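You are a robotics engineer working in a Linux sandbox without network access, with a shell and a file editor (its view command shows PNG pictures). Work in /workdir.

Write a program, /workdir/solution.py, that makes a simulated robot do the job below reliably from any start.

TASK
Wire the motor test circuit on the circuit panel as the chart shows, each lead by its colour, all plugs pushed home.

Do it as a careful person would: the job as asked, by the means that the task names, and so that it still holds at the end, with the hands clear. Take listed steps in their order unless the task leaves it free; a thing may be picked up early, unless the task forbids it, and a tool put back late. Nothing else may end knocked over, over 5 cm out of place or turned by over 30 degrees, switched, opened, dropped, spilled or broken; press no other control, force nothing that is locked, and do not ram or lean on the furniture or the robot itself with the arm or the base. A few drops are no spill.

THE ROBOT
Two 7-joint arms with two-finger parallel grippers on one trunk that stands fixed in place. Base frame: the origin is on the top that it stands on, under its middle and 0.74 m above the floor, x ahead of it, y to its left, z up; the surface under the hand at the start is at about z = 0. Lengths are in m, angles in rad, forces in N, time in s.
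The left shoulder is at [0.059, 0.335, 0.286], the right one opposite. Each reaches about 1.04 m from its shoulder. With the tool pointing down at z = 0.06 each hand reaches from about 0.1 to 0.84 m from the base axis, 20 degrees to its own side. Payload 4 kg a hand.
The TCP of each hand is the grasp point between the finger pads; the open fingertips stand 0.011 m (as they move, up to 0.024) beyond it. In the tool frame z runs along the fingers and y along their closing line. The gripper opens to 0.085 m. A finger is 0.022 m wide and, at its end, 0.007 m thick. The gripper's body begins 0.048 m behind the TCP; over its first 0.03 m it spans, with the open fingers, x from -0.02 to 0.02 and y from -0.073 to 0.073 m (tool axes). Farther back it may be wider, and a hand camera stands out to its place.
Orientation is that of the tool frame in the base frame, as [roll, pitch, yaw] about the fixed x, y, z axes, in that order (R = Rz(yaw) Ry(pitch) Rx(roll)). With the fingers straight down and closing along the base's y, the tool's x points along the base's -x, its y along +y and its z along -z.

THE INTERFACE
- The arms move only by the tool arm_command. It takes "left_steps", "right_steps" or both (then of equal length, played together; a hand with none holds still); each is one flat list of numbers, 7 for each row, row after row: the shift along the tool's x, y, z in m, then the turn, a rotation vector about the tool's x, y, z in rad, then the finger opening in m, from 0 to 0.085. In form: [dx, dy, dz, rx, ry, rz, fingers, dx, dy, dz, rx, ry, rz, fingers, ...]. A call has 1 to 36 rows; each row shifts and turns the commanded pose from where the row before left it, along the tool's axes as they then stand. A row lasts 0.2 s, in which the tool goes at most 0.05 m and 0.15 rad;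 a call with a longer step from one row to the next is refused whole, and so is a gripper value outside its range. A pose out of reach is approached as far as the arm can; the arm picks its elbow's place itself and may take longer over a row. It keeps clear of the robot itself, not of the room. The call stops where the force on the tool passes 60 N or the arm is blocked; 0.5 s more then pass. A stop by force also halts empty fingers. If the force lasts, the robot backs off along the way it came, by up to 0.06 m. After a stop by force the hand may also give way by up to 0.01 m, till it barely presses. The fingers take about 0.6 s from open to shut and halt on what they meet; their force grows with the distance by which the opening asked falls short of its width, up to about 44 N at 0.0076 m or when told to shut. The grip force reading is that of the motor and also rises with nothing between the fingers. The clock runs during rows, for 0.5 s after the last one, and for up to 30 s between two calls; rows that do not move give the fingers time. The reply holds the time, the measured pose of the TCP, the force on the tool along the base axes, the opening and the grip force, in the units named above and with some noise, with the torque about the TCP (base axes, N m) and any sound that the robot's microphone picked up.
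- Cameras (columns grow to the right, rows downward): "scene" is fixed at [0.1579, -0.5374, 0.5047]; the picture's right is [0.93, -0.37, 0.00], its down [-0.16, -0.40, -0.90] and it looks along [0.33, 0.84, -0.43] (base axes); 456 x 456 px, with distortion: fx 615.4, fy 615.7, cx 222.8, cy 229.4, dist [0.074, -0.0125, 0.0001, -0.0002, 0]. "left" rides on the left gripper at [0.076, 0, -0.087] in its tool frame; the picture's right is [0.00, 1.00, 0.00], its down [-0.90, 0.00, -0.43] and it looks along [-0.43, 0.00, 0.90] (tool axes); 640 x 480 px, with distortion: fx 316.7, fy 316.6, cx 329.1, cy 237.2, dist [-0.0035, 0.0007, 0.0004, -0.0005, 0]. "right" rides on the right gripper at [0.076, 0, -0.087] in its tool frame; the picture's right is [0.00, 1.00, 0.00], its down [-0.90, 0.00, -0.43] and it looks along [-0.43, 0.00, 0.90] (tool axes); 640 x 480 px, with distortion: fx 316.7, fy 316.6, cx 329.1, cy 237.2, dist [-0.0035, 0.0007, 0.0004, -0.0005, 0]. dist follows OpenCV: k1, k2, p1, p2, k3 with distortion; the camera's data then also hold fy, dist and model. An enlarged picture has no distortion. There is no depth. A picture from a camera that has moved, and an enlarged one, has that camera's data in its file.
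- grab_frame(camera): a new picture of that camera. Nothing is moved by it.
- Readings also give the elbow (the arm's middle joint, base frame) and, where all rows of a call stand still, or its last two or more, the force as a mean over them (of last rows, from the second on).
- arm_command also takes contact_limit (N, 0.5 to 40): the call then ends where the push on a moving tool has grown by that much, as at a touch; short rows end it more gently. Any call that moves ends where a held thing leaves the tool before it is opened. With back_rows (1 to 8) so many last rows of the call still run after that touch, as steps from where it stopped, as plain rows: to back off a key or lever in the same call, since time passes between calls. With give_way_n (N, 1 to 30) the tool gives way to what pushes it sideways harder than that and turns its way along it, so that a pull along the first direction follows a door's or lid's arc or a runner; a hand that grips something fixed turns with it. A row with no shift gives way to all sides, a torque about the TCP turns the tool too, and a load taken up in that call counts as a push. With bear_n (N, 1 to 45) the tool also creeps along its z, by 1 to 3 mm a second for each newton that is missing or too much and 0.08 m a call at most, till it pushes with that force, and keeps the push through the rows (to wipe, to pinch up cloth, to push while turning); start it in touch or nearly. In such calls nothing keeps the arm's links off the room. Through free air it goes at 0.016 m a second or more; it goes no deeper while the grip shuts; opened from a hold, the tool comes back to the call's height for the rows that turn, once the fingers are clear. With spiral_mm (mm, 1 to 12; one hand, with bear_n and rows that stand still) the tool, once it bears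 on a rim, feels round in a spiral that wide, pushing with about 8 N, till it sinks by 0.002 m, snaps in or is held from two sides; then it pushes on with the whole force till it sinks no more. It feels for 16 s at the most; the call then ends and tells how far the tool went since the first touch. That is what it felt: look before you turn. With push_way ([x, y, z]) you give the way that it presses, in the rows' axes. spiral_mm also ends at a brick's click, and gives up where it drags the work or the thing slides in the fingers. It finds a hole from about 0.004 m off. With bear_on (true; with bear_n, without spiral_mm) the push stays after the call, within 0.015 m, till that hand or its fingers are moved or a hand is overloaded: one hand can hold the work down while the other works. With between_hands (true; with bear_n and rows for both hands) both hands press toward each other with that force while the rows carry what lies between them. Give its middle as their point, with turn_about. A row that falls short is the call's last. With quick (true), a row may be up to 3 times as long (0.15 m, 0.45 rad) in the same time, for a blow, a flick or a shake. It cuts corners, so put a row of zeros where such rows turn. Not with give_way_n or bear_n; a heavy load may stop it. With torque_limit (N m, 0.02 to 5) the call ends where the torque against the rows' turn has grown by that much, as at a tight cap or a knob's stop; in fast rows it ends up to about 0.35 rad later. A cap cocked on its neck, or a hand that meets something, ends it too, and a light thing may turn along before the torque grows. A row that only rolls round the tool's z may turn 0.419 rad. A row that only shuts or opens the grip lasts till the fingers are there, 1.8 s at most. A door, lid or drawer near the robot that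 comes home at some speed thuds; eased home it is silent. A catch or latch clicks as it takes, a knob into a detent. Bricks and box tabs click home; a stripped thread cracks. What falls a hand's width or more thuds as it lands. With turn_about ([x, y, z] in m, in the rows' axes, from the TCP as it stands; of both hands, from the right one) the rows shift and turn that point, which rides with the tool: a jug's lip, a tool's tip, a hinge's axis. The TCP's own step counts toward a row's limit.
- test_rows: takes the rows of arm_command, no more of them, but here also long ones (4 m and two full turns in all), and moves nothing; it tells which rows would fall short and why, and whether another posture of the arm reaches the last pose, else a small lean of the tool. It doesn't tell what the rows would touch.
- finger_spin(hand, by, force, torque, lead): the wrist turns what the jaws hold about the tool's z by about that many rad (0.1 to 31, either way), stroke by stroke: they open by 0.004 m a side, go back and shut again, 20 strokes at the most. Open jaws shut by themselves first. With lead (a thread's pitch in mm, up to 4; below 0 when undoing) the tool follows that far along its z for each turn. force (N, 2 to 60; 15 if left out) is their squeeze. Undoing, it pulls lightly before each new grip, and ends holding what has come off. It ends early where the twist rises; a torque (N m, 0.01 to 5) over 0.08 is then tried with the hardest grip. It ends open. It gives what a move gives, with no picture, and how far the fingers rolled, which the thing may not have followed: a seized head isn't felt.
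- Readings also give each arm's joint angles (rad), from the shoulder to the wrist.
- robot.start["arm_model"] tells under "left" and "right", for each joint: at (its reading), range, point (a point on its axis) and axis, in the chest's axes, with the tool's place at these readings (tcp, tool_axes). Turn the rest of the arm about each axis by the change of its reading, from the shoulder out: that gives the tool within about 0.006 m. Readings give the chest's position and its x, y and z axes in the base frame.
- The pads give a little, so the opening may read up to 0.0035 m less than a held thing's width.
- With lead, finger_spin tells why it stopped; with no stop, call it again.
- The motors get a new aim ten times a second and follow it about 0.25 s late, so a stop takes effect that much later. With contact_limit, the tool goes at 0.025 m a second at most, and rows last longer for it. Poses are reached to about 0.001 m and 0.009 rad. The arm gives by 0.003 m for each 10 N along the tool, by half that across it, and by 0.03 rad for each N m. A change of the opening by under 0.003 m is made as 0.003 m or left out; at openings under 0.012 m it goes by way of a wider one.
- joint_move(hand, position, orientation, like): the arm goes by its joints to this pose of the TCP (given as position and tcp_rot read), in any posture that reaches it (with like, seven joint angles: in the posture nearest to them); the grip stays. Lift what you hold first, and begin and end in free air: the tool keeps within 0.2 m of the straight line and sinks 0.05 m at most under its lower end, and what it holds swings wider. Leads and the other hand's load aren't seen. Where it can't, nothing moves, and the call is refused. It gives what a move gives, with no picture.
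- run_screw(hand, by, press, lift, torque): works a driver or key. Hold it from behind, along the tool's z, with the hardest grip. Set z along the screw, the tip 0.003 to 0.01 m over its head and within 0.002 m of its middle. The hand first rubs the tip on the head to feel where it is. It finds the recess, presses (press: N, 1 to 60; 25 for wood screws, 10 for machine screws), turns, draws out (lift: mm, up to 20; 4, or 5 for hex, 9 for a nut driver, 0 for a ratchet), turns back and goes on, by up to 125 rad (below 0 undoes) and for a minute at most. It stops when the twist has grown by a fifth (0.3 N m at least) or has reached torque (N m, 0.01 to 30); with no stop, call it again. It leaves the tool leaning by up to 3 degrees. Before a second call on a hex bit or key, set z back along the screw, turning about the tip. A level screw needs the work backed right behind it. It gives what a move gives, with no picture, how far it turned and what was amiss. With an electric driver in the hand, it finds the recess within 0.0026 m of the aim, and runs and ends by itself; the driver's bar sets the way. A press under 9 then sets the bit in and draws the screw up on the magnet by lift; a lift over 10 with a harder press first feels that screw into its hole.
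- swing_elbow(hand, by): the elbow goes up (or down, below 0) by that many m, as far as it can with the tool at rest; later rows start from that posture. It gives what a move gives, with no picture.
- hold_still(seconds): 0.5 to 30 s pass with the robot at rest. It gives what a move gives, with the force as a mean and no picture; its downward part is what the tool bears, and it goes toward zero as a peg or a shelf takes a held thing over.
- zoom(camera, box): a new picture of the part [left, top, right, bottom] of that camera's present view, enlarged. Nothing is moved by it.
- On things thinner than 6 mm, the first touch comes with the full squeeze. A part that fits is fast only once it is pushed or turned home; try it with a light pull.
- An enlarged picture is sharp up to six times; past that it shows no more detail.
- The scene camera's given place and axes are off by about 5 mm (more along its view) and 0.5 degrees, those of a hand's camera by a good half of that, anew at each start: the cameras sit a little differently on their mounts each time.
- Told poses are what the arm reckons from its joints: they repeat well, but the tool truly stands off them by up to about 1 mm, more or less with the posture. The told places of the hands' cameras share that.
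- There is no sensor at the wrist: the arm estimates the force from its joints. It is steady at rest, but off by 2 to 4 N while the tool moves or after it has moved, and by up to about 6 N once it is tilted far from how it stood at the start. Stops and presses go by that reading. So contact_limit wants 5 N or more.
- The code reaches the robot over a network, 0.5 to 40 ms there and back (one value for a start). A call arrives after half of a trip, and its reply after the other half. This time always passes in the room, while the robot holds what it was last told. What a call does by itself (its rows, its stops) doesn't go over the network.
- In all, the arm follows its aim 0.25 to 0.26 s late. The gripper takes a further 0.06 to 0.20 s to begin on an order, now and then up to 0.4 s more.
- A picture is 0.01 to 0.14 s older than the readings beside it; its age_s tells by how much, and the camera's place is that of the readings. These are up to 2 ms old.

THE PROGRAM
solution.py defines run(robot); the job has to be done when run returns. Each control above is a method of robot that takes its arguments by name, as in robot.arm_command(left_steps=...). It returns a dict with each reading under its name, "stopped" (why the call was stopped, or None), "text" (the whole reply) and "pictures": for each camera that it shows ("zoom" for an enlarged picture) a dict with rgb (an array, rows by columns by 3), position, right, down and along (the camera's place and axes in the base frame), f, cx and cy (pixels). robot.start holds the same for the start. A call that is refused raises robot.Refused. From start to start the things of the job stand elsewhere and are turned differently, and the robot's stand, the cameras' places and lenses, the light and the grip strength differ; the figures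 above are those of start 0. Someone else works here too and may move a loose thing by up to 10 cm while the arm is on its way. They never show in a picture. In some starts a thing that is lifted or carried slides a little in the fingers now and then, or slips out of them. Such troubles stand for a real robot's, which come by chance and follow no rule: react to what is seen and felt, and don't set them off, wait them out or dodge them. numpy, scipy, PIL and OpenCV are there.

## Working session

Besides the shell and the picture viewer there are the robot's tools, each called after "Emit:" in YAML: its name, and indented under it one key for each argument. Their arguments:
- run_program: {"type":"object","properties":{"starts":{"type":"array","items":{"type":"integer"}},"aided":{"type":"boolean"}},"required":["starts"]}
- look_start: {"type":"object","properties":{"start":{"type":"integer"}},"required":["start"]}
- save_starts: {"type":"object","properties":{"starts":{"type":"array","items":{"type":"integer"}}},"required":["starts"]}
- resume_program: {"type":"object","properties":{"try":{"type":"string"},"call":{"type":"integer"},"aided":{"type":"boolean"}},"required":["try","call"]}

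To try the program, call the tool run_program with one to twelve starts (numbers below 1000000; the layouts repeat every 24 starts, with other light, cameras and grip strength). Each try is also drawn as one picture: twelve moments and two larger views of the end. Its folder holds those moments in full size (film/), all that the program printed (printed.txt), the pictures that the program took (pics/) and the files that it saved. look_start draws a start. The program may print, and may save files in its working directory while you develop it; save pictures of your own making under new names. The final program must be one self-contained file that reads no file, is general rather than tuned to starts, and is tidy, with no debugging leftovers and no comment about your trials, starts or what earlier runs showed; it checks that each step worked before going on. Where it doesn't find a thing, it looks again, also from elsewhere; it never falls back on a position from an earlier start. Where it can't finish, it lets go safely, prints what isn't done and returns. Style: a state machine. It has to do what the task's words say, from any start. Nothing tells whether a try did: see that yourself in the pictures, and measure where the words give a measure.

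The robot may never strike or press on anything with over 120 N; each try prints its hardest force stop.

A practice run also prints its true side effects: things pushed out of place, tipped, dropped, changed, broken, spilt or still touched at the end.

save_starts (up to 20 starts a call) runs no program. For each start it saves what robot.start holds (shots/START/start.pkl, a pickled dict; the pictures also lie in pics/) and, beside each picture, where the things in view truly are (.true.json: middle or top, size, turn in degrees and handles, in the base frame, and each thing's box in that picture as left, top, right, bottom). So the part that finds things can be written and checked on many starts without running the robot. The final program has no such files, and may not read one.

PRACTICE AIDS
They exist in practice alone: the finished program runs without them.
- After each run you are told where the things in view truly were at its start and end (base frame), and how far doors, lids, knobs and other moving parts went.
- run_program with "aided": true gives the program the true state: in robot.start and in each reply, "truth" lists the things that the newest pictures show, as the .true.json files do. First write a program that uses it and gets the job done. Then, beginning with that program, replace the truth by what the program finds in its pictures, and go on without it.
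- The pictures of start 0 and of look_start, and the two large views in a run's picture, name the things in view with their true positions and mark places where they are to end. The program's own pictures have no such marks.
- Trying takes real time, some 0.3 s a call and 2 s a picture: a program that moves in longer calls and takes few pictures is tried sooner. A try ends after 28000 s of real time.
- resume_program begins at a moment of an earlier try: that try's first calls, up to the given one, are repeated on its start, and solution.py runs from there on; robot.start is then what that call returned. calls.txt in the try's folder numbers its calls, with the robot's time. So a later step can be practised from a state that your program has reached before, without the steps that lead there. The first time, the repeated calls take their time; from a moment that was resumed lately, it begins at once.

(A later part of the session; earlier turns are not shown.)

```bash
cd /workdir; cat src/g_job.py
```

```text
# ---------------------------------------------------------------- the job

@dataclass
class Errand:
    """One plug on its way to a socket."""
    colour: str
    socket: str
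    plug: Plug
    pinch: Pinch = None
    direct: bool = True
    layings: int = 0


class Job:
    """The state machine: each state is a method that gives the next state."""

    MOST_STEPS, MOST_TROUBLES, MOST_NUDGES = 400, 40, 12
    MISHAPS = (Trouble, ValueError, IndexError, cv2.error)

    def __init__(self, robot):
        self.room = Room()
        self.rig = Rig(robot, self.room)
        self.planner = Planner(self.rig)
        self.wiring = None
        self.seated = []
        self.loose = {}
        self.surveyed = []
        self.views = []
        self.errand = None
        self.holder, self.held = None, None
        self.failed = []
        self.unchecked = []
        self.retaken = []
        self.proud = []
        self.panel_place, self.nudges = None, 0

    def run(self):
        state, troubles = self.survey, 0
        for _ in range(self.MOST_STEPS):
            try:
                state = state()
            except self.MISHAPS as trouble:
                troubles += 1
                print(f"{state.__name__}: {trouble}")
                state = self.recover if self.wiring else state
            if state is None or troubles > self.MOST_TROUBLES:
                break
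        self.finish()

    # ------------------------------------------------------------ what is known

    @property
    def standing(self):
        return [Plug(self.room.socket(name), -UP) for name in self.seated]

    def other_plugs(self, plug=None):
        return self.standing + [each for plugs in self.loose.values() for each in plugs if each is not plug]

    def open_sockets(self, colour):
        return sorted((name for name in self.wiring[colour] if name not in self.seated),
                      key=lambda name: SOCKETS[name][0])

    def colour_of(self, socket):
        return next(colour for colour, ends in self.wiring.items() if socket in ends)

    def leash(self, colour):
        """The top of a lead's seated plug and how far the other plug may go from it."""
        for name in self.wiring[colour]:
            if name in self.seated:
                return self.room.socket(name) + PLUG_BODY * UP, LEASH
        return None

    @property
    def socket_points(self):
        return place(self.room.panel, SOCKET_POINTS)

    def check_hold(self):
        if not 0.004 < self.rig.width(self.holder) < 0.0155:
            raise Trouble(f"the {self.holder} hand does not hold the {self.errand.colour} plug")

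    # ------------------------------------------------------------ getting to know the room

    def survey(self):
        """Find the walls and the panel, roughly, and the chart if it is in sight."""
        rig, room = self.rig, self.room
        for hand in OTHER:
            rig.grip(hand, NARROW)
        starts = {hand: rig.pose(hand) for hand in OTHER}
        shifts = ((0, 0, 0), (-0.07, 0, -0.02), (0.06, -0.04, -0.02), (-0.07, -0.1, -0.02), (0, -0.1, -0.02),
                  (-0.05, -0.2, -0.01), (-0.07, 0.08, -0.01))
        for shift, hand in itertools.product(shifts, OTHER):
            if any(shift):
                found = rig.route(rig.stance(hand), shifted(starts[hand], shift), rig.stance(OTHER[hand]))
                if not found or shift[1 if hand == "left" else 0] > 0:
                    continue
                rig.move(hand, found[0])
            self.surveyed.append((hand, view := rig.look(hand)))
            if hand == "right" or any(shift):
                room.panel = search_panel(view) if room.panel is None else room.panel
                room.chart = search_chart(view) if room.chart is None else room.chart
            self.find_walls(hand)
            if room.panel is not None and len(room.walls) == 2:
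                rig.duck("right")
                return self.seek_chart if room.chart is None else self.calibrate
        raise Trouble("the walls and the panel were not all found")

    def seek_chart(self):
        """Look for the chart beyond the panel, from high above and from several sides."""
        rig, room = self.rig, self.room
        patch = grid((-0.05, 0.05), np.linspace(-0.15, 0.15, 4)).reshape(-1, 3)
        for hand, aside, turn in (("right", -0.05, 10), ("left", 0, -25), ("right", -0.2, 0), ("left", 0.15, -10)):
            if rig.take_view(hand, room.panel[:3, 3] + (0.25, aside, 0.13) + patch, heading(turn, 45), 0.45):
                room.chart = search_chart(rig.look(hand))
            if room.chart is not None:
                return self.calibrate
            rig.make_room(hand, room.panel[:3, 3])
        raise Trouble("the chart was not found")

    def survey_views(self):
        """The survey's views, with all that is known by now of the cameras' seats and of what hides things."""
        for hand, view in self.surveyed:
            view.pose = view.tool @ self.rig.mount[hand]
            view.screens += self.room.screens()
        return [view for _, view in self.surveyed]

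    def find_walls(self, hand):
        """Look for the left wall in the left hand's newest view, and for the back wall in all views."""
        walls, newest = self.room.walls, self.surveyed[-1][1]
        if "left" not in walls and hand == "left":
            if wall := find_left_wall([newest], np.arange(86, 94.1, 0.5), (newest.eye[1] + 0.05, 1.0)):
                walls["left"] = wall
        elif "left" in walls and "back" not in walls:
            if wall := find_back_wall(self.survey_views(), walls["left"], (0.55, 0.95)):
                walls["back"] = wall

    def refine_walls(self):
        walls, views, around = self.room.walls, self.survey_views(), np.array([-0.045, 0.045])
        facings = azimuth(walls["left"][0]) + np.arange(-1, 1.1, 0.25)
        walls["left"] = find_left_wall(views, facings, walls["left"][1] + around) or walls["left"]
        walls["back"] = find_back_wall(views, walls["left"], walls["back"][1] + around) or walls["back"]

    def calibrate(self):
        """Measure how the cameras sit on the hands, from several views of the sockets."""
        rig, room, sightings = self.rig, self.room, []
        for hand, tops in (("right", (180, 90, 0)), ("left", (90, 0, -90))):
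            if np.linalg.norm(rig.pose(OTHER[hand])[:2, 3] - room.panel[:2, 3]) < 0.3:
                rig.make_room(OTHER[hand], room.panel[:3, 3])
            for top in tops:
                if rig.take_view(hand, self.socket_points, -UP, 0.27, heading(top)):
                    view = rig.look(hand, self.socket_points, 0.03)
                    pose = search_panel(view, room.panel)
                    pose = search_panel(rig.look(hand)) if pose is None else pose
                    if pose is not None:
                        if gap(pose, room.panel)[0] > 0.02:
                            sightings.clear()
                        room.panel = pose
                        sightings.append((hand, view, panel_collars(view, pose)))
            rig.raise_elbow(hand)
        counts = [sum(np.isfinite(pixels).sum() // 2 for each, _, pixels in sightings if each == hand)
                  for hand in OTHER]
        if min(counts) < 14:
            raise Trouble("too few sockets were seen")
        mounts, panel, miss = calibrate(sightings, room.panel)
        if miss > 0.2 * MM:
            raise Trouble("the views of the panel disagree")
        rig.mount, room.panel = mounts, panel
        room.labels = photograph_labels([view for _, view, _ in sightings], panel)
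        self.refine_walls()
        return self.read

    def read(self):
        """Read from the chart which lead joins which sockets."""
        rig, room = self.rig, self.room
        for hand, turn, down in (("left", -15, 45), ("right", 10, 45), ("right", 20, 30), ("left", -25, 30)):
            dots = place(room.chart @ CHART_FACE, DOT_POINTS)
            corners = place(room.chart @ CHART_FACE, grid((-0.2, 0.2), (0.01, 0.25)).reshape(-1, 3))
            sight = heading(azimuth(room.chart[:3, 1]) + turn, down)
            if not rig.take_view(hand, np.vstack([dots, dots, corners]), sight, 0.34):
                rig.make_room(hand, dots.mean(0))
                continue
            view = rig.look(hand, corners, 0.02)
            if (chart := search_chart(view)) is not None:
                room.chart = chart
                view.screens = rig.camera(hand).screens
                self.wiring = read_chart(view, chart)
            if self.wiring:
                print("chart:", "; ".join(f"{colour} {a} to {b}" for colour, (a, b) in self.wiring.items()))
                return self.watch
            rig.make_room(hand, dots.mean(0))
        raise Trouble("the chart could not be read")

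    # ------------------------------------------------------------ choosing a plug

    def zones(self):
        """Patches of the table to look over, the likeliest first."""
        x, y = self.room.panel[:2, 3]
        beside = (y + PANEL_HALF[0] + self.room.walls["left"][1]) / 2 - 0.03
        patch = grid(np.linspace(-1, 1, 5), np.linspace(-1, 1, 5)).reshape(-1, 3)
        for middle, half in (((0.34, beside, 0), 0.17), ((x, y + 0.08, FACE), 0.14), ((0.22, beside, 0), 0.12),
                             ((0.5, beside, 0), 0.12), ((x, y - 0.1, FACE), 0.15), ((0.34, beside, 0), 0.1)):
            points = middle + half * patch
            yield points[(self.room.side_distance(points) > 0.02) & (self.room.ground_distance(points) > -MM)]

    def look_over(self, points):
        """Views of these points from both hands."""
        rig = self.rig
        sights = {"right": heading(75, 48), "left": heading(-60, 80)}
        for hand in OTHER:
            rig.unroll(hand, anywhere=True)
            rig.raise_elbow(hand)
        stuck = [hand for hand in OTHER if not rig.take_view(hand, points, sights[hand], 0.38)]
        for hand in stuck:
            if not rig.take_view(hand, points, sights[hand], 0.34) and rig.wriggle(hand):
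                rig.take_view(hand, points, sights[hand], 0.38)
        self.relocate_panel(*sorted(OTHER, key=lambda hand: -rig.camera(hand).shows(self.socket_points).sum()))
        views = [rig.look(hand, points, 0.05) for hand in OTHER]
        for hand in OTHER:
            rig.unroll(hand, anywhere=True)
        return views

    def relocate_panel(self, *hands):
        """Measure the panel's pose anew with the first of these hands' cameras that shows it; gives that view."""
        hands = [hand for hand in hands if self.rig.camera(hand).shows(self.socket_points).sum() > 1]
        for points, hand in itertools.product((self.socket_points, None), hands):
            view = self.rig.look(hand, points, 0.03)
            if (pose := locate_panel(view, self.room.panel, self.room.labels)) is not None:
                self.room.panel = pose
                return view
        return None

    def find_panel(self, busy):
        """Measure the panel's pose with a busy hand's camera, else with the other hand's; gives that view."""
        if view := self.relocate_panel(busy):
            return view
        free = OTHER[busy]
        sight = heading(azimuth(self.room.panel[:3, 3] - self.rig.pose(free)[:3, 3]), 60)
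        self.rig.take_view(free, self.socket_points, sight, 0.3)
        return self.relocate_panel(free)

    def watch(self):
        """Find the loose plugs and choose the next one; a lead that is begun comes first."""
        if "pop" in self.rig.heard:
            self.unchecked = sorted({*self.unchecked, *self.seated})
            self.rig.heard.remove("pop")
        if self.unchecked:
            return self.inspect
        if len(self.seated) == 2 * len(self.wiring):
            return self.put_back if self.is_astray(0.04, 24) and self.nudges < self.MOST_NUDGES else None
        begun = [name for name in self.seated if self.open_sockets(self.colour_of(name))]
        urgent = [name for name in begun if self.retaken.count(name) < 3]
        for points in self.zones():
            self.views = self.look_over(points)
            self.loose = {colour: find_plugs(self.views, colour, self.room, self.standing)[:count]
                          for colour in self.wiring if (count := len(self.open_sockets(colour)))}
            self.errand = self.choose([self.colour_of(name) for name in urgent] or list(self.loose))
            if self.errand:
                return self.approach
        if urgent:
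            self.errand = Errand(self.colour_of(urgent[0]), urgent[0], Plug(self.room.socket(urgent[0]), -UP))
            return self.unplug
        self.unchecked = [name for colour in self.wiring for name in self.open_sockets(colour)]
        self.failed.clear()
        self.retaken.clear()
        raise Trouble("no plug was found that a hand can take")

    def crowding(self, colour, plug):
        """How much of other leads lies on and beside a plug's sleeve."""
        aside = unit(np.cross(plug.axis, UP))
        points = plug.at(np.arange(-0.016, 0.03, 0.002))[:, None] + np.outer(np.arange(-7, 8) * 0.002, aside)
        return self.views[0].sample(self.views[0].foreign(colour), points).mean()

    def choose(self, colours):
        """An errand for one of these leads: straight to a socket if that can be done, else to a better place.

        A lead that spans the panel comes last, as its cord will lie over other sockets.
        """
        def cost(colour, plug):
            span = np.linalg.norm(np.subtract(*(SOCKETS[name] for name in self.wiring[colour])))
            return (np.linalg.norm(plug.middle - self.room.panel[:3, 3]) + 2 * self.crowding(colour, plug)
                    - 0.3 * plug.match + 0.15 * len(self.failures_near(plug)) + 0.6 * (span > 0.15))

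        plugs = sorted(((colour, plug) for colour in colours for plug in self.loose[colour]),
                       key=lambda pair: cost(*pair))
        for margin, direct in itertools.product((0, -0.003, -0.008), (True, False)):
            for colour, plug in plugs:
                socket = self.open_sockets(colour)[0]
                if pinch := self.find_pinch(colour, socket, plug, direct, margin):
                    return Errand(colour, socket, plug, pinch, direct)
        return None

    def failures_near(self, plug):
        return [pinch for each, pinch in self.failed if np.linalg.norm(each.middle - plug.middle) < 0.015]

    def grip_on(self, plug, pinch, margin=-1.0):
        """The tool's pose for a pinch, stepped aside from a plug that lies close by.

        None unless the gripper keeps this margin to the other plugs on its last way there.
        """
        if (grip := pinch.pose(plug, self.room)) is None:
            return None
        best, others = None, self.other_plugs(plug)
        for aside in (0, 2, -2, 4, -4):
            pose = grip @ motion((0, aside * MM, 0))
            if (free := plug_clearance([pose, pose @ motion(-0.012 * UP)], others)) > margin:
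                best, margin = pose, free + 0.1 * MM
< truncated lines 306-553 >
...socket = self.room.socket(self.errand.socket)
        if not (cord := cord_across([view], socket)):
            return None
        second = self.rig.look(OTHER[self.holder], socket[None], 0.03)
        if second.shows(socket + 0.012 * LIES[:24]).all():
            return cord_across([view, second], socket)
        return cord if suspected else None

    def cord_under_sleeve(self):
        """Where a cord runs so close to the held plug's pin that the sleeve would come down on it."""
        plug = self.held.moved(self.rig.pose(self.holder))
        return cord_at_pin([self.rig.look(hand, plug.ends[:1], 0.03) for hand in OTHER], plug)

    def push_aside(self, camera, way, distance, turned):
        """Let the pin push a cord off the socket: the way that has more room, or else, if turned, the other."""
        rig, hand = self.rig, self.holder
        onward, back = (self.planner.stroke(self.held, self.errand.socket, camera, sign * way, sign * distance,
                                            self.standing) for sign in (1, -1))
        stroke = onward if (len(onward) + 2 * distance / MM + 2 > len(back)) != turned else back
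        if stroke:
            rig.line(hand, shifted(stroke[0], 0.006 * UP), 0.015)
            rig.play(hand, stroke, contact_limit=8)
            rig.line(hand, shifted(rig.pose(hand), 0.012 * UP), 0.006)

    def feel_in(self, camera):
        """Feel for the hole with light touches of the pin; tells whether the pin went in."""
        rig, hand = self.rig, self.holder
        above, inside = self.over_socket(PIN + 0.004, camera), self.over_socket(PIN - 0.005, camera)
        rig.line(hand, above, 0.015)
        for offset in place(on_table(0, 0, np.radians(camera)), PROBES):
            start = shifted(above, offset)
            if self.held_height < PIN + 0.003:
                rig.move(hand, chain(rig.pose(hand), shifted(rig.pose(hand), 0.004 * UP), start, pace=0.005))
            rig.trim(hand, start)
            rig.play(hand, sweep(start, shifted(inside, offset), 0.002), contact_limit=7)
            if not PIN - 0.0018 < self.held_height < PIN + 0.0025:
                return self.held_height < PIN
        return False

    def push_home(self, forces=(16, 21, 26, 32)):
        """Press the held plug down, harder each time, till it is heard to snap in; tells whether it did.

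        The hand gives way sideways, so that the pin does not jam. The snap comes a little before
        the plug is right down, so one more push follows, unless the fingers have slid far down the sleeve.
        """
        rig, still, way = self.rig, [np.zeros(6)] * 8, self.held.axis.tolist()
        rig.heard.discard("snap")
        for force in forces:
            rig.command(self.holder, still, bear_n=force, push_way=way, give_way_n=2)
            self.check_hold()
            if "snap" in rig.heard or not -0.005 < self.held_height < PIN - 0.0018:
                break
        rig.command(self.holder, still, bear_n=2, push_way=way)
        if "snap" in rig.heard and self.held_height > -0.0025:
            self.push_down(max(force, 22))
        return "snap" in rig.heard

    def push_down(self, force):
        """One long push on the held plug, after which the hand eases off."""
        still, way = [np.zeros(6)] * 12, self.held.axis.tolist()
        self.rig.command(self.holder, still, bear_n=force, push_way=way, give_way_n=2)
        self.rig.command(self.holder, still[:8], bear_n=2, push_way=way)

    def is_down(self):
        """Whether the held plug is right down on its collar: by its rim if that shows, else by the hand's height."""
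        socket = self.room.socket(self.errand.socket)
        views = [self.rig.look(hand, socket[None], 0.02) for hand in OTHER]
        rims = [rim for view in views if (rim := rim_height(view, socket)) is not None]
        return min(rims) < PROUD if rims else self.held_height < 0.0027

    def draw_out(self):
        """Draw the held plug up out of its socket; if the panel comes along, it is set down again."""
        rig, hand, pose, panel = self.rig, self.holder, self.rig.pose(self.holder), self.room.panel
        rig.line(hand, shifted(pose, 0.022 * UP), 0.005)
        if rig.force(hand)[2] < -4.5 and (not self.relocate_panel(hand) or gap(self.room.panel, panel)[0] > 0.002):
            rig.play(hand, sweep(rig.pose(hand), pose, 0.003))
            raise Trouble(f"the plug sticks in {self.errand.socket}")
        rig.line(hand, shifted(pose, 0.07 * UP), 0.015)
        self.check_hold()
        self.seated, self.unchecked = [name for name in self.seated if name != self.errand.socket], []
        rig.heard.discard("pop")

    def let_stand(self):
        """Let go of a plug that is home; after the last one, all are to be checked."""
        self.panel_place = self.room.panel if self.panel_place is None else self.panel_place
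        self.seated = list(dict.fromkeys([*self.seated, self.errand.socket]))
        self.unchecked = list(self.seated) if len(self.seated) == 2 * len(self.wiring) else []
        print(f"{self.errand.colour} plug is in {self.errand.socket}")
        self.release()
        return self.watch

    def release(self):
        """Open the holding hand and draw it back, away from the cord and up out of its reach."""
        rig, hand = self.rig, self.holder
        rig.grip(hand, NARROW)
        self.holder = self.held = None
        pose = rig.pose(hand)
        path = chain(pose, pose @ motion((0.004, 0, -0.03)), raised(pose @ motion((0.02, 0, -0.08))), pace=0.02)
        if rig.trace(rig.stance(hand), path, rig.stance(OTHER[hand])):
            rig.move(hand, path)
        rig.back_off(hand)
        rig.rise(hand)

    def lay_down(self):
        """Put the held plug down at a place where it is easy to take."""
        rig, errand, hand = self.rig, self.errand, self.holder
        errand.layings += 1
        found = errand.layings < 3 and self.with_room(
            hand, rig.pose(hand)[:3, 3], lambda arm, other: self.planner.laying(
                arm, self.held, other, self.other_plugs(errand.plug), self.leash(errand.colour),
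                [plug for plug, _ in self.failed]))
        if found:
            path, pose = found
            rig.move(hand, path)
            near = shifted(pose, 0.01 * UP)
            rig.play(hand, sweep(rig.pose(hand), near, 0.005) + sweep(near, pose, 0.002), contact_limit=8)
            if gap(rig.pose(hand), pose)[0] > 0.025:
                self.failed.append((self.held.moved(pose), None))
                raise Trouble("the hand met something on its way down")
        else:
            self.sink(hand)
        self.release()
        return self.watch

    def sink(self, hand):
        """Lower the held plug as far as there is room under the hand."""
        rig, stance = self.rig, self.rig.stance(hand)
        for depth in np.arange(self.held.moved(stance.pose).ends[:, 2].min() - 0.004, 0.01, -0.008):
            path = sweep(stance.pose, shifted(stance.pose, -depth * UP), 0.005)
            if plug_clearance(path, self.standing) > 0.004 and rig.trace(stance, path, rig.stance(OTHER[hand])):
                rig.play(hand, path, contact_limit=7)
                return

    def free_hands(self):
        """Draw both hands back; they open, unless one still holds a plug that is not in a socket."""
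        rig = self.rig
        if self.holder and (rig.width(self.holder) < 0.003 or self.unchecked):
            self.holder = self.held = None
        for hand in sorted(OTHER, key=lambda each: each == self.holder):
            if hand != self.holder:
                rig.grip(hand, NARROW)
            rig.back_off(hand)

    def recover(self):
        """Free the hands after a step has failed.

        A plug that is still held is to be put down; on the spot, if the panel has been drawn along.
        """
        self.free_hands()
        if not self.holder:
            return self.watch
        before = self.room.panel
        self.find_panel(self.holder)
        if gap(self.room.panel, before)[0] > 0.02:
            self.errand.layings = 2
        return self.lay_down

    # ------------------------------------------------------------ plugs that stand in sockets

    def take_standing(self, hands):
        """Shut one of these hands on the errand's plug where it stands, from a new side each time."""
        rig, errand = self.rig, self.errand
        self.held = Plug(np.array([0.003, 0, FINGERTIP + 0.012]), heading(0, -75))
        self.retaken.append(errand.socket)
        first = 135 * self.retaken.count(errand.socket)
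        for hand, camera in itertools.product(hands, range(first, first + 360, 45)):
            grip = self.over_socket(errand.plug.front[2] - FACE, camera)
            others = [plug for plug in self.standing if np.linalg.norm(plug.front - errand.plug.front) > 0.015]
            if plug_clearance([grip], others) > 0.002 and self.planner.reach_down(rig.stance(hand), grip, None):
                if found := self.with_room(hand, errand.plug.front,
                                           lambda arm, other: self.planner.reach_down(arm, grip, other)):
                    break
        else:
            raise Trouble(f"the plug in {errand.socket} cannot be reached")
        rig.move(hand, found[0])
        if self.relocate_panel(hand):
            grip = self.over_socket(errand.plug.front[2] - FACE, camera)
        rig.line(hand, grip, 0.005, contact_limit=8)
        self.unchecked = [errand.socket]
        rig.grip(hand, 0)
        if not 0.008 < rig.width(hand) < 0.0128:
            raise Trouble(f"the fingers did not shut on the plug in {errand.socket} alone")
        self.holder = hand

    def unplug(self):
        """Take a lead's first plug out again and draw the lead aside, as its other plug cannot be taken."""
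        self.take_standing(["left"])
        self.draw_out()
        self.failed.clear()
        self.rig.make_room(self.holder, self.room.panel[:3, 3])
        self.check_hold()
        return self.lay_down

    # ------------------------------------------------------------ the end

    def inspect(self):
        """Look whether plugs stand in the sockets that are still to be checked, and are right down.

        A plug that has snapped in and stays hidden from all sides counts as home.
        """
        rig, room = self.rig, self.room
        seen = {name: Evidence() for name in self.unchecked}
        for hand, turn, down in (("right", 35, 45), ("left", -45, 45), ("right", 80, 42), ("left", -80, 42),
                                 ("right", 0, 50), ("left", 0, 50)):
            if not (doubtful := [name for name in seen if not seen[name].is_enough(name in self.seated)]):
                break
            points = np.array([room.socket(name) + height * UP for name in doubtful for height in (0.003, 0.03)])
            sight = heading(azimuth(room.panel[:3, 1]) + turn, down)
            rig.make_room(OTHER[hand], room.panel[:3, 3])
            if rig.take_view(hand, points, sight, 0.28) and self.relocate_panel(hand):
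                for name in doubtful:
                    view = rig.look(hand, Plug(room.socket(name), -UP).ends, 0.015)
                    seen[name].add(view, self.colour_of(name), room.panel, name)
        self.seated = [name for name in self.seated if name not in seen or seen[name].is_in]
        self.proud = [name for name in self.seated if name in seen and seen[name].is_proud]
        self.unchecked = [name for name in seen if name not in self.seated and not seen[name].is_gone(0)]
        self.unchecked += [name for name in self.proud if self.retaken.count(name) < 3]
        if not self.unchecked:
            return self.watch
        name = self.unchecked[0]
        height = min(seen[name].rims if name in self.proud else seen[name].heights)
        self.errand = Errand(self.colour_of(name), name, Plug(room.socket(name) + height * UP, -UP))
        return self.press

    def press(self):
        """Take a plug that stands in its socket without being home, and push it down or put it in anew."""
        socket = self.errand.socket
        self.take_standing(["right", "left"])
        if snapped := socket in self.seated:
            self.push_down(26)
        if snapped and self.is_down() or not snapped and self.push_home():
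            return self.let_stand
        self.draw_out()
        return self.insert

    def is_astray(self, distance, degrees):
        """Whether the panel stands so far from where it stood when the first plug went in."""
        way, turn = gap(self.room.panel, self.panel_place)
        return way > distance or np.degrees(turn) > degrees

    def put_back(self):
        """Push the panel, which a cord has dragged away, a stretch toward its place."""
        rig, room = self.rig, self.room
        self.nudges, self.unchecked = self.nudges + 1, list(self.seated)
        for hand, start, end, panel in itertools.islice(self.planner.nudges(self.panel_place), 6):
            if found := self.with_room(hand, start[:3, 3],
                                       lambda arm, other: self.planner.reach_down(arm, start, other)):
                break
        else:
            raise Trouble("no hand can push the panel back")
        rig.move(hand, found[0])
        rig.grip(hand, 0)
        rig.line(hand, start, 0.005, contact_limit=8)
        if not rig.play(hand, sweep(start, end, 0.005), contact_limit=18):
            room.panel = panel
        clear = shifted(rig.pose(hand), 0.015 * unit(start[:3, 3] - end[:3, 3]))
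        rig.move(hand, chain(rig.pose(hand), clear, clear @ HOVER, raised(clear @ HOVER), pace=0.02))
        rig.rise(hand)
        rig.grip(hand, NARROW)
        if not self.find_panel(hand):
            raise Trouble("the panel was not seen after the push")
        return self.put_back if self.is_astray(0.02, 12) and self.nudges < self.MOST_NUDGES else self.watch

    def finish(self):
        """Leave the hands empty and clear, and tell what is not done."""
        for step in (self.free_hands, self.lay_down, self.release):
            if self.room.panel is not None and (self.holder or step == self.free_hands):
                try:
                    step()
                except self.MISHAPS as trouble:
                    print(f"finish: {trouble}")
        missing = [f"{colour} plug in {name}" for colour in self.wiring or () for name in self.open_sockets(colour)]
        missing += [f"check of {name}" for name in self.unchecked]
        missing += [f"last push on the plug in {name}" for name in self.proud]
        if self.panel_place is not None and self.is_astray(0.05, 30):
            missing.append("putting the panel back in its place")
        if not self.wiring:
            print("not done: the chart was not read, and no lead is wired")
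        else:
            print(f"not done: {', '.join(missing)}" if missing else "done: all plugs are home")


def run(robot):
    Job(robot).run()
```

```bash
cd /workdir; sed -n 300,556p src/g_job.py
```

```text
            return None
        best, others = None, self.other_plugs(plug)
        for aside in (0, 2, -2, 4, -4):
            pose = grip @ motion((0, aside * MM, 0))
            if (free := plug_clearance([pose, pose @ motion(-0.012 * UP)], others)) > margin:
                best, margin = pose, free + 0.1 * MM
            if free >= MM:
                break
        return best

    def find_pinch(self, colour, socket, plug, direct, margin):
        rig, failed, tries = self.rig, self.failures_near(plug), {hand: 0 for hand in OTHER}
        if len(failed) >= 5 or direct and sum(pinch.bite == BITE for pinch in filter(None, failed)) >= 2:
            return None
        aside = functools.cache(lambda hand: (rig.way_out(hand, plug.front) or (None, rig.stance(hand)))[1])
        for pinch in pinches(plug, direct):
            if pinch in failed or tries[pinch.hand] >= 8:
                continue
            grip, stance = self.grip_on(plug, pinch, margin), rig.stance(pinch.hand)
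            if grip is None or not self.planner.reach_down(stance, grip, None):
                continue
            tries[pinch.hand] += 1
            taker = rig.stance(OTHER[pinch.hand])
            found = (self.planner.reach_down(stance, grip, taker)
                     or self.planner.reach_down(stance, grip, taker := aside(taker.hand)))
            if found and (not direct or self.planner.meeting(found[1], between_jaws(plug.moved(inverse(grip))),
                                                             taker, socket, self.standing, self.leash(colour))):
                return pinch
        return None

    # ------------------------------------------------------------ moving a plug

    def with_room(self, hand, point, plan):
        """What plan, a function of both arms' stances, gives; the other hand makes room if need be."""
        rig = self.rig
        if not (found := plan(rig.stance(hand), rig.stance(OTHER[hand]))):
            rig.make_room(OTHER[hand], point)
            if not (found := plan(rig.stance(hand), rig.stance(OTHER[hand]))):
                rig.raise_elbow(hand)
                found = plan(rig.stance(hand), rig.stance(OTHER[hand]))
        return found

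    def look_closely(self, hand, colour, seen):
        """The plug under a hand, measured anew; if it is doubtful, the hand looks from a second place."""
        rig, room, pose = self.rig, self.room, self.rig.pose(hand)
        views = [rig.look(hand, seen.ends, 0.02), *self.views]
        plug = find_again(views, colour, room, self.standing, seen)
        if plug and plug.match > 0.42 and in_stereo(views, plug):
            return plug
        for shift in ((-0.03, 0.045, -0.01), (-0.03, -0.045, -0.01), (-0.055, 0, -0.01)):
            path = chain(pose, pose @ motion(shift), pose, pace=0.02)
            if rig.trace(rig.stance(hand), path, rig.stance(OTHER[hand])):
                rig.line(hand, pose @ motion(shift), 0.02)
                views[1:] = [rig.look(hand, seen.ends, 0.02)]
                rig.line(hand, pose, 0.02)
                return find_again(views, colour, room, self.standing, seen) or plug
        return plug

    def approach(self):
        """Go over the chosen plug and look at it closely; choose anew if it lies otherwise."""
        rig = self.rig
        for _ in range(3):
            errand, seen = self.errand, self.errand.plug
            hand, grip = errand.pinch.hand, self.grip_on(seen, errand.pinch)
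            self.failed.append((seen, errand.pinch))
            found = self.with_room(hand, seen.front, lambda arm, other: self.planner.reach_down(arm, grip, other))
            if not found:
                raise Trouble("the way to the plug is not free")
            rig.move(hand, found[0])
            if not (plug := self.look_closely(hand, errand.colour, seen)):
                self.failed += [(seen, None)] * 2
                raise Trouble(f"the {errand.colour} plug is not where it was seen")
            errand.plug = plug
            self.loose[errand.colour] = [plug] + [
                each for each in self.loose[errand.colour]
                if each is not seen and np.linalg.norm(each.middle - plug.middle) > 0.009]
            if plug.offset(seen) > 0.015:
                self.failed.pop()
            elif (grip := self.grip_on(plug, errand.pinch)) is not None and self.with_room(
                    hand, plug.front, lambda arm, other: rig.trace(arm, chain(arm.pose, grip), other)):
                return self.pick
            rig.back_off(hand)
            self.errand = self.choose([errand.colour])
            if not self.errand:
                break
        raise Trouble("no grip was found for the plug")

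    def pick(self):
        """Take the plug under the hand and lift it."""
        rig, errand, hand = self.rig, self.errand, self.errand.pinch.hand
        grip = self.grip_on(errand.plug, errand.pinch)
        rig.line(hand, grip @ motion(-0.016 * UP), 0.005, contact_limit=10)
        if rig.play(hand, sweep(rig.pose(hand), grip, 0.004), contact_limit=8):
            rig.line(hand, rig.pose(hand) @ motion(-1.5 * MM * UP))
        if place(inverse(grip), rig.pose(hand)[:3, 3])[2] < -0.0045:
            return self.shove
        held = between_jaws(errand.plug.moved(inverse(rig.pose(hand))))
        rig.grip(hand, 0)
        if not 0.004 < rig.width(hand) < 0.0128:
            return self.shove
        self.holder, self.held = hand, held
        rig.move(hand, chain(rig.pose(hand), grip @ HOVER, raised(grip @ HOVER), pace=0.02))
        self.check_hold()
        return self.hand_over if errand.direct and rig.width(hand) > 0.0085 else self.lay_down

    def shove(self):
        """The fingers did not get the plug alone; if another lies against it, push it back along its length."""
        rig, plug, pinch, hand = self.rig, self.errand.plug, self.errand.pinch, self.errand.pinch.hand
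        rig.grip(hand, NARROW)
        rig.line(hand, pinch.pose(plug, self.room) @ HOVER, 0.02)
        if (away := free_side(rig.look(hand, plug.ends, 0.02), plug)) is None:
            raise Trouble(f"the fingers did not shut on the {self.errand.colour} plug alone")
        stroke = self.planner.shoving(rig.stance(hand), pinch, plug, away, rig.stance(OTHER[hand]), self.standing)
        if not stroke:
            raise Trouble("two plugs lie together, with no room to part them")
        rig.grip(hand, 0)
        rig.move(hand, chain(rig.pose(hand), stroke[0] @ HOVER, stroke[0] @ motion(-0.016 * UP), pace=0.02))
        rig.line(hand, stroke[0], 0.004, contact_limit=8)
        rig.play(hand, stroke[1:], contact_limit=7)
        rig.line(hand, rig.pose(hand) @ HOVER, 0.02)
        return self.recover

    def measure_held(self, first, lenient):
        """Where the held plug is, trusting the first hand's camera most; None if it is not seen.

        A plug that is about to go into a socket has to show its pin if it seems to have slid.
        """
        rig, pose, colour = self.rig, self.rig.pose(self.holder), self.errand.colour
        expected = self.held.moved(pose)
        views = [rig.look(hand, expected.ends, 0.012) for hand in (first, OTHER[first])]
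        plug = refit_plug(views, colour, expected, pose[:3, 1], lenient)
        if plug and first == self.holder:
            plug = along_pin(views[1], colour, plug, pose[:3, 1]) or (plug if plug.offset(expected) < 0.004 else None)
        if plug:
            self.held = between_jaws(plug.moved(inverse(pose)))
        return plug

    def view_from_side(self, attempt):
        """Let the free hand's camera see the held plug about along the line of the jaws, anew at each attempt."""
        rig, pose, hand = self.rig, self.rig.pose(self.holder), OTHER[self.holder]
        side = pose[:3, 1] * np.sign(pose[:3, 1] @ (pose[:3, 3] - rig.pose(hand)[:3, 3]))
        turn, down = ((0, 35), (25, 45), (-25, 28))[attempt % 3]
        watched = self.held.moved(pose).at(np.linspace(-0.04, 0.005, 6))
        if not rig.take_view(hand, watched, sight := heading(azimuth(side) + turn, down), 0.25):
            rig.make_room(hand, pose[:3, 3])
            rig.take_view(hand, watched, sight, 0.25)

    def takeover_grip(self, twist, plug):
        """The taker's path to just behind the held plug, and its grip; or None."""
        rig, giver = self.rig, self.rig.stance(self.holder)
        taker = rig.stance(OTHER[self.holder])
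        for lean in (20, 15, 10, 4):
            if (grip := Takeover(twist, lean).pose(self.held)) is not None:
                grip = shifted(giver.pose @ grip, plug.front - place(giver.pose, self.held.front))
                path = chain(taker.pose, grip @ APPROACH, grip @ motion((0.004, 0, -0.012)), pace=0.02)
                if rig.trace(taker, path + [grip], giver):
                    return path, grip
        return None

    def hand_over(self):
        """Pass the plug to the other hand, which takes it from behind."""
        rig, errand, giver, taker = self.rig, self.errand, self.holder, OTHER[self.holder]
        twists = []
        if self.leash(errand.colour):
            rig.rise(taker)
        for attempt in range(4):
            takeovers = [each for each in TAKEOVERS + STRAIGHT_TAKEOVERS if each.twist not in twists]
            meeting = self.with_room(giver, rig.pose(giver)[:3, 3], lambda arm, other: self.planner.meeting(
                arm, self.held, other, errand.socket, self.standing, self.leash(errand.colour), takeovers))
            if not meeting:
                raise Trouble("the hands cannot meet")
            rig.move(giver, meeting.path)
            self.check_hold()
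            if not rig.go(taker, rig.pose(giver) @ meeting.takeover.pose(self.held) @ APPROACH):
                continue
            if not (plug := self.measure_held(taker, attempt > 0)):
                twists.append(meeting.takeover.twist)
            elif found := self.takeover_grip(meeting.takeover.twist, plug):
                break
            rig.back_off(taker)
        else:
            raise Trouble(f"the {errand.colour} plug is not offered well")
        path, grip = found
        rig.move(taker, path)
        rig.line(taker, grip, 0.004, contact_limit=9)
        rig.trim(taker, grip)
        held = between_jaws(plug.moved(inverse(rig.pose(taker))))
        rig.grip(taker, 0)
        if not 0.007 < rig.width(taker) < 0.0135:
            raise Trouble(f"the {taker} hand missed the plug")
        self.holder, self.held = taker, held
        rig.grip(giver, NARROW)
        rig.line(giver, rig.pose(giver) @ HOVER, 0.02)
        self.check_hold()
        self.failed.pop()
        return self.insert

    def insert(self):
        """Carry the plug over its socket, clear that of cords, push the plug home and let it go."""
        rig, errand, hand = self.rig, self.errand, self.holder
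        avoided, strokes, snags, pushes, misses = [], 0, 0, 0, 0
        for _ in range(14):
            socket = self.room.socket(errand.socket)
            found = self.with_room(hand, socket, lambda arm, other: self.planner.insertion(
                arm, self.held, errand.socket, self.standing, other, self.leash(errand.colour), avoided))
            if not found or pushes > 3 or misses > 4:
                break
            path, camera = found
            rig.move(hand, path)
            self.check_hold()
            if not (view := self.find_panel(hand)):
                avoided.append(camera)
                continue
            if np.linalg.norm(self.room.socket(errand.socket) - socket) > 0.01:
                continue
            self.view_from_side(misses + pushes)
            if not self.measure_held(hand, misses + pushes > 1):
                misses += 1
                continue
            if not rig.trace(rig.stance(hand), chain(rig.pose(hand), self.over_socket(0, camera)), None):
                continue
            if cord := strokes < 4 and self.cord_in_way(view, pushes > 0):
                self.push_aside(camera, *cord, turned=strokes == 2)
                strokes += 1
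                continue
            if pushes:
                self.push_aside(camera, heading(camera + 90 + 90 * pushes), 0, turned=False)
            self.unchecked = [errand.socket]
            entered = self.feel_in(camera)
            cord = entered and snags < 5 and self.cord_under_sleeve()
            forces = (16, 21, 26, 32) if pushes else (16, 21, 26)
            if entered and not cord and self.push_home(forces) and (pushes > 1 or self.is_down()):
                return self.let_stand
            self.draw_out()
            if (snags if cord else pushes) > 0:
                avoided.append(camera)
            if cord:
                self.push_aside(camera, *cord, turned=snags == 2)
                snags += 1
            else:
                pushes += 1
        self.failed.append((errand.plug, errand.pinch))
        raise Trouble(f"the {errand.colour} plug did not go into {errand.socket}")

    def over_socket(self, height, camera):
        return self.planner.upright(self.held, self.errand.socket, height, camera)

    @property
    def held_height(self):
        return place(self.rig.pose(self.holder), self.held.front)[2] - FACE

    def cord_in_way(self, view, suspected):
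        """Where a cord lies across the errand's socket; unless one is suspected, the free hand has to see it too."""
        socket = self.room.socket(self.errand.socket)
        if not (cord := cord_across([view], socket)):
            return None
        second = self.rig.look(OTHER[self.holder], socket[None], 0.03)
```

```bash
cd /workdir; sed -n '/^def edge_strength/,$p' src/d_plugs.py; sed -n 1,75p src/a_geometry.py
```

```text
def edge_strength(view, shade, arcs, outward):
    """For each arc, how much the colour changes across it, alike along most of its length."""
    steps = view.sample(shade, arcs + 0.3 * MM * outward) - view.sample(shade, arcs - 0.3 * MM * outward)
    steps = (steps * unit(np.median(steps, axis=1, keepdims=True) + 1e-6)).sum(-1)
    return np.sort(steps, axis=1)[:, len(outward) // 5:len(outward) // 2].mean(1)


def rim_height(view, socket):
    """How high the rim of a plug that is all but home stands over its collar; None unless both show clearly."""
    toward = azimuth(view.eye - socket)
    arc = np.array([heading(toward + turn) for turn in range(-84, 85, 4)])
    if angle_between(view.eye - socket, UP) < 22 or view.shows(socket + (COLLAR + MM) * arc).mean() < 0.85:
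        return None
    shade = np.log(cv2.GaussianBlur(view.rgb, (0, 0), 1.1) + 8)
    middles = socket + grid(*[np.arange(-12, 13) * 0.1 * MM] * 2).reshape(-1, 1, 3)
    collars = edge_strength(view, shade, middles + COLLAR * arc, arc)
    heights, arc = np.arange(-5, 70) * 0.1 * MM, arc[6:-6]
    rims = middles[collars.argmax()] + 0.0052 * arc + heights[:, None, None] * UP
    edges = np.max([edge_strength(view, shade, rims + aside * heading(toward + 90), arc)
                    for aside in np.arange(-2, 3) * MM / 4], axis=0)
    peaks = edges[1:-1] >= np.maximum(np.maximum(edges[:-2], edges[2:]), max(0.15, 0.65 * edges.max()))
    return heights[1:-1][peaks][0] if collars.max() > 0.22 and peaks.any() else None


@dataclass
class Evidence:
    """What the views have shown of one socket: the heights of a plug in it, rough and exact, or that none is."""
    heights: list = field(default_factory=list)
    rims: list = field(default_factory=list)
    misses: int = 0

    def add(self, view, colour, panel, name):
        socket = place(panel, SOCKETS[name])
        height, match = standing_height(view, colour, socket)
        if match > 0.4:
            self.heights.append(height)
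            if (rim := rim_height(view, socket)) is not None:
                self.rims.append(rim)
        elif np.isfinite(find_discs(view, panel, [SOCKETS[name]], COLLAR)).all():
            self.misses += 3
        elif match < 0.2:
            self.misses += 1

    def is_gone(self, lead):
        return self.misses >= len(self.heights) + lead

    @property
    def is_in(self):
        return not self.is_gone(2) and min(self.heights, default=0) < 0.0055

    @property
    def is_proud(self):
        return min(self.rims, default=0) > PROUD

    def is_enough(self, snapped):
        """Whether the socket is known to be empty or to hold a plug, and how high that stands if it has snapped in."""
        measured = self.is_in and len(self.rims) > self.is_proud
        return self.is_gone(3) or len(self.heights) > 1 and (measured or not snapped)


def cord_across(views, socket):
    """The level way and the distance from a socket to a cord that lies across it in all these views, or None."""
    ways, distances = np.repeat(LIES[:24], 8, axis=0), np.tile(np.arange(8) * MM, 24)
    beside = np.multiply.outer(MM * np.r_[-13:-8, 9:14], np.cross(ways, UP))
    points = socket + 0.002 * UP + distances[:, None] * ways + beside
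    scores = np.min([[view.sample(view.tint(colour), points).reshape(2, 5, -1).mean(1).min(0) for colour in COLOURS]
                     for view in views], axis=0).max(0)
    return (ways[scores.argmax()], distances[scores.argmax()]) if scores.max() > 0.45 else None


def cord_at_pin(views, plug):
    """The level way and the distance from an upright plug's pin to a cord under its sleeve, or None.

    Arcs of many bends and slopes, low over the panel, are tried in all views.
    """
    turn, distance, height, bend, slope = np.array(list(itertools.product(
        range(24), (0.003, 0.0045, 0.006), np.arange(0.002, 0.009, 0.002), (-70, -35, 0, 35), (-0.4, 0, 0.4)))).T
    ways, along = LIES[turn.astype(int)], np.arange(-14, 15, 2)[:, None, None] * MM
    arcs = (plug.front * (1, 1, 0) + (distance[:, None] + bend[:, None] * along ** 2 / 2) * ways
            + along * np.cross(ways, UP) + (FACE + np.maximum(height[:, None] + slope[:, None] * along, 0.002)) * UP)
    scores = []
    for view in views:
        off_sleeve = segment_distance(view.project(arcs), *view.project(plug.at(np.array([0.001, PLUG_BODY]))))
        seen = view.shows(arcs) & (off_sleeve * view.pixel_size(plug.front) > SLEEVE / 2 + MM)
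        scores.append([(view.sample(view.tint(colour), arcs) * seen).sum(0) / np.maximum(seen.sum(0), 9)
                       for colour in COLOURS])
    scores = np.min(scores, axis=0).max(0)
    return (ways[scores.argmax()], distance[scores.argmax()]) if scores.max() > 0.8 else None


def free_side(view, plug):
    """The level way from a plug away from another that lies close beside it, or None if none does."""
    aside = unit(np.cross(plug.axis, UP))
    tint = np.max([view.tint(colour) for colour in COLOURS], axis=0)
    line = plug.at(np.arange(-8, 23, 2) * MM)[:, None]
    covered = [max((view.sample(tint, line + np.outer(sign * np.arange(near, near + 11) * MM, aside)).mean(1)
                    > 0.62).mean() for near in (8, 13)) for sign in (1, -1)]
    return aside * np.sign(covered[1] - covered[0]) if max(covered) > 0.3 else None


def lifts(room, fronts, axes):
    """How far the front and the back of a sleeve, and the tip of the pin, are off the ground."""
    lift = room.ground_distance(np.stack([fronts, fronts - 0.022 * axes, fronts + (PIN - 0.002) * axes]))
    lift[:2] -= SLEEVE / 2 * np.sqrt(1 - np.minimum(axes[:, 2] ** 2, 1))
    lift[2] -= 0.002
    return lift


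def resting(room):
    """A bias toward plugs that lie on the table or the panel, and against those sunk into them."""
    def bias(fronts, axes):
        lift = lifts(room, fronts, axes)
        return (-0.02 * np.tanh(np.abs(lift[:2]) / 0.005)).sum(0) + 20 * np.minimum(lift + MM, 0).sum(0)
    return bias


def settled(plug, view, colour, room):
    """A plug that all but lies flat, set flat; any other, kept out of the ground."""
    lift = lifts(room, plug.front[None], plug.axis[None])[:, 0]
    sight = unit(view.eye - plug.middle)
    for ground in (0, FACE):
        height = ground + SLEEVE / 2 - plug.middle[2]
        if np.abs(lift[:2]).max() < 0.003 and abs(plug.axis[2]) < 0.14 and abs(height) < 0.003:
            axis = across(plug.axis, UP)
            flat = Plug(plug.middle + height * sight / sight[2] + 0.011 * axis, axis)
            flat = fit_plug([view], colour, flat, STAGES[1:], flat=True)
            return Plug(flat.front, flat.axis, plug.match)
    return Plug(plug.front - min(lift.min(), 0) * sight, plug.axis, plug.match)


def blobs(view, colour):
    """The pixels of patches of a colour that are too thick for a cord."""
    points = grid(np.arange(0.02, 0.76, 0.0015), np.arange(-0.6, 0.82, 0.0015)) + SLEEVE / 2 * UP
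    size = view.pixel_size(view.at_height(view.middle, 0)).item()
    flat = view.sample(view.tint(colour, min(0.6 * MM / size, 3)), points)
    flat = cv2.GaussianBlur(cv2.erode(flat, cv2.getStructuringElement(cv2.MORPH_ELLIPSE, (5, 5))), (0, 0), 1.5)
    peaks = (flat > 0.25) & (flat >= cv2.dilate(flat, np.ones((7, 7))))
    pixels = view.project(points[peaks][np.argsort(-flat[peaks])])
    return pixels[view.shows(view.at_height(pixels, FACE + 0.006))][:24]


def in_stereo(views, plug):
    sights = [view.eye - plug.middle for view in views if view.shows(plug.at(np.array([0, 0.022]))).all()]
    return any(angle_between(a, b) > 12 for a, b in itertools.combinations(sights, 2))


LIES = np.array([heading(a, down) for down in (0, -25, 25, 55) for a in range(0, 360, 15)])
HEIGHTS = SLEEVE / 2 + np.arange(0, 0.076, 0.005)
STAGES = ((0.002, 0.003, 0.15), (0.0007, 0.001, 0.05))


def plug_at(pixel, view, views, colour, room):
    """The plug that explains a blob: one that the views agree on, else one flat on the table."""
    bias = resting(room)
    for used, heights, lies, flat in ((views, HEIGHTS, LIES, False), ([view], HEIGHTS[:1], LIES[:24], True)):
        best = 0.0, None
        axes = np.repeat(lies, 9, axis=0)
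        offsets = np.resize([(along, aside) for along in (5, 11, 17) for aside in (-4, 0, 4)], (len(axes), 2))
        offsets = MM * (offsets[:, :1] * axes + offsets[:, 1:] * unit(np.cross(axes, UP)))
        for middle in view.at_height(pixel, heights[:, None]):
            near = Plug(middle + 0.011 * heading(0), heading(0))
            others = [each for each in used if each is not view and each.shows(middle[None])[0]]
            if room.ground_distance(middle[None])[0] < 0.002 or not view.shows(middle[None])[0]:
                continue
            if not flat and all(each.sample(each.tint(colour), middle[None, None]) < 0.4 for each in others):
                continue
            matcher = Matcher(used, colour, near, 0.0025, whole=True)
            if matcher.parts:
                scores = matcher(middle + offsets, axes).mean(0) + bias(middle + offsets, axes)
                if scores.max() > best[0]:
                    best = scores.max(), Plug(middle + offsets[scores.argmax()], axes[scores.argmax()])
        if best[1]:
            plug = fit_plug(used, colour, best[1], STAGES, bias, flat)
            on_chart = plug.middle[2] > 0.015 and room.chart_distance(plug.middle[None])[0] < 0.012
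            matches = plug.match > (0.26 if plug.middle[2] < 0.012 else 0.36)
            if matches and (flat or in_stereo(views, plug)) and not on_chart:
                plug.match -= 0.2 * flat
                return settled(plug, view, colour, room)
    return None


def find_plugs(views, colour, room, known=(), near=None):
    """The loose plugs of a colour, the best match first; known ones are left out.

    With near, a plug, only those are looked for that the first view shows close to it.
    """
    found = []
    for view in views[:1] if near else views:
        for pixel in blobs(view, colour):
            if near and np.linalg.norm(view.at_height(pixel, near.middle[2]) - near.middle) > 0.025:
                continue
            if all(segment_distance(pixel, *view.project(plug.at(np.array([0, 0.03]))))
                   > 0.005 / view.pixel_size(plug.middle) for plug in [*known, *found]):
                found += filter(None, [plug_at(pixel, view, views, colour, room)])
    found.sort(key=lambda plug: -plug.match)
    return [plug for index, plug in enumerate(found)
            if all(np.linalg.norm(plug.middle - other.middle) > 0.009 for other in [*known, *found[:index]])]


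def find_again(views, colour, room, known, seen):
    """A plug that was seen before, measured anew with the first view, a close one; or None."""
    plug = max((fit_plug(views, colour, seen, stages, resting(room))
                for stages in (STAGES, ((0.003, 0.005, 0.3), *STAGES), ((0.003, 0.005, 0.8), *STAGES))),
               key=lambda each: each.match)
    if plug.match > 0.3 and np.linalg.norm(plug.middle - seen.middle) < 0.012:
        return settled(plug, views[0], colour, room)
    return min(find_plugs(views, colour, room, known, seen), default=None,
               key=lambda each: np.linalg.norm(each.ends - seen.ends))
"""Wire the motor test circuit as the chart shows.

A plug lies flat but has to go in upright, so one hand picks it up by the front of
its sleeve, and the other takes it over from behind and pushes it into its socket.

The states of the job (see Job):
    first            survey -> seek_chart -> calibrate -> read
    for each plug    watch -> approach -> pick -> hand_over -> insert -> let_stand
    when needed      shove, lay_down, unplug, and recover after any step that has failed
    last             inspect; press for a plug that is not home, put_back for a panel that has been dragged
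"""
import contextlib
import functools
import heapq
import itertools
from dataclasses import dataclass, field

import cv2
import numpy as np
from scipy.optimize import least_squares
from scipy.spatial.distance import cdist
from scipy.spatial.transform import Rotation

MM = 0.001
UP = np.array([0.0, 0.0, 1.0])
OTHER = {"left": "right", "right": "left"}

# The panel, in its own axes: x to its right, y to its far edge, z up from the table.
PANEL_HALF = np.array([0.136, 0.099])
FACE = 0.040
PARTS = ("BATTERY", "SWITCH", "LAMP", "BUZZER", "METER", "MOTOR")
SOCKETS = {
    f"{part} {('12' if part == 'SWITCH' else '+-')[pole]}": np.array(
        [0.0861 * (index % 3 - 1) + 0.034 * (pole - 0.5), (0.031, -0.061)[index // 3], FACE])
    for index, part in enumerate(PARTS) for pole in (0, 1)}
COLLAR = 0.0075
# Middle and half size of the part that belongs to each pair of sockets.
PART_PLACES = MM * np.array([(-86, 68, 30, 17), (0, 68, 16, 10), (86, 68, 8, 8),
                             (-86, -24, 13, 13), (0, -24, 27, 18), (86, -24, 17, 17)])

# The chart is a leaning card with a drawing of the panel; its origin is under its middle.
CHART_WIDTH, CHART_LENGTH, CHART_SLOPE = 0.42, 0.30, np.radians(62)
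DRAWING_MIDDLE, DRAWING_SCALE = np.array([-0.0592, 0.1442, 0]), 1.106

PIN, PLUG_BODY, SLEEVE = 0.016, 0.035, 0.011
FINGERTIP = 0.024
# A sleeve's rim that stands higher than this over its collar is not right down.
PROUD = 0.0016


class Trouble(Exception):
    """A step did not work."""


# ---------------------------------------------------------------- geometry

def unit(vector):
    return vector / np.linalg.norm(vector, axis=-1, keepdims=True)


def heading(degrees, down=0.0):
    """The direction with this azimuth that points so many degrees downward."""
    a, b = np.radians(degrees), np.radians(down)
    return np.array([np.cos(a) * np.cos(b), np.sin(a) * np.cos(b), -np.sin(b)])


def azimuth(vector):
    return np.degrees(np.arctan2(vector[1], vector[0]))


def angle_between(a, b):
    return np.degrees(np.arccos(np.clip(unit(a) @ unit(b), -1, 1)))


def rotate(vector, axis, degrees):
```

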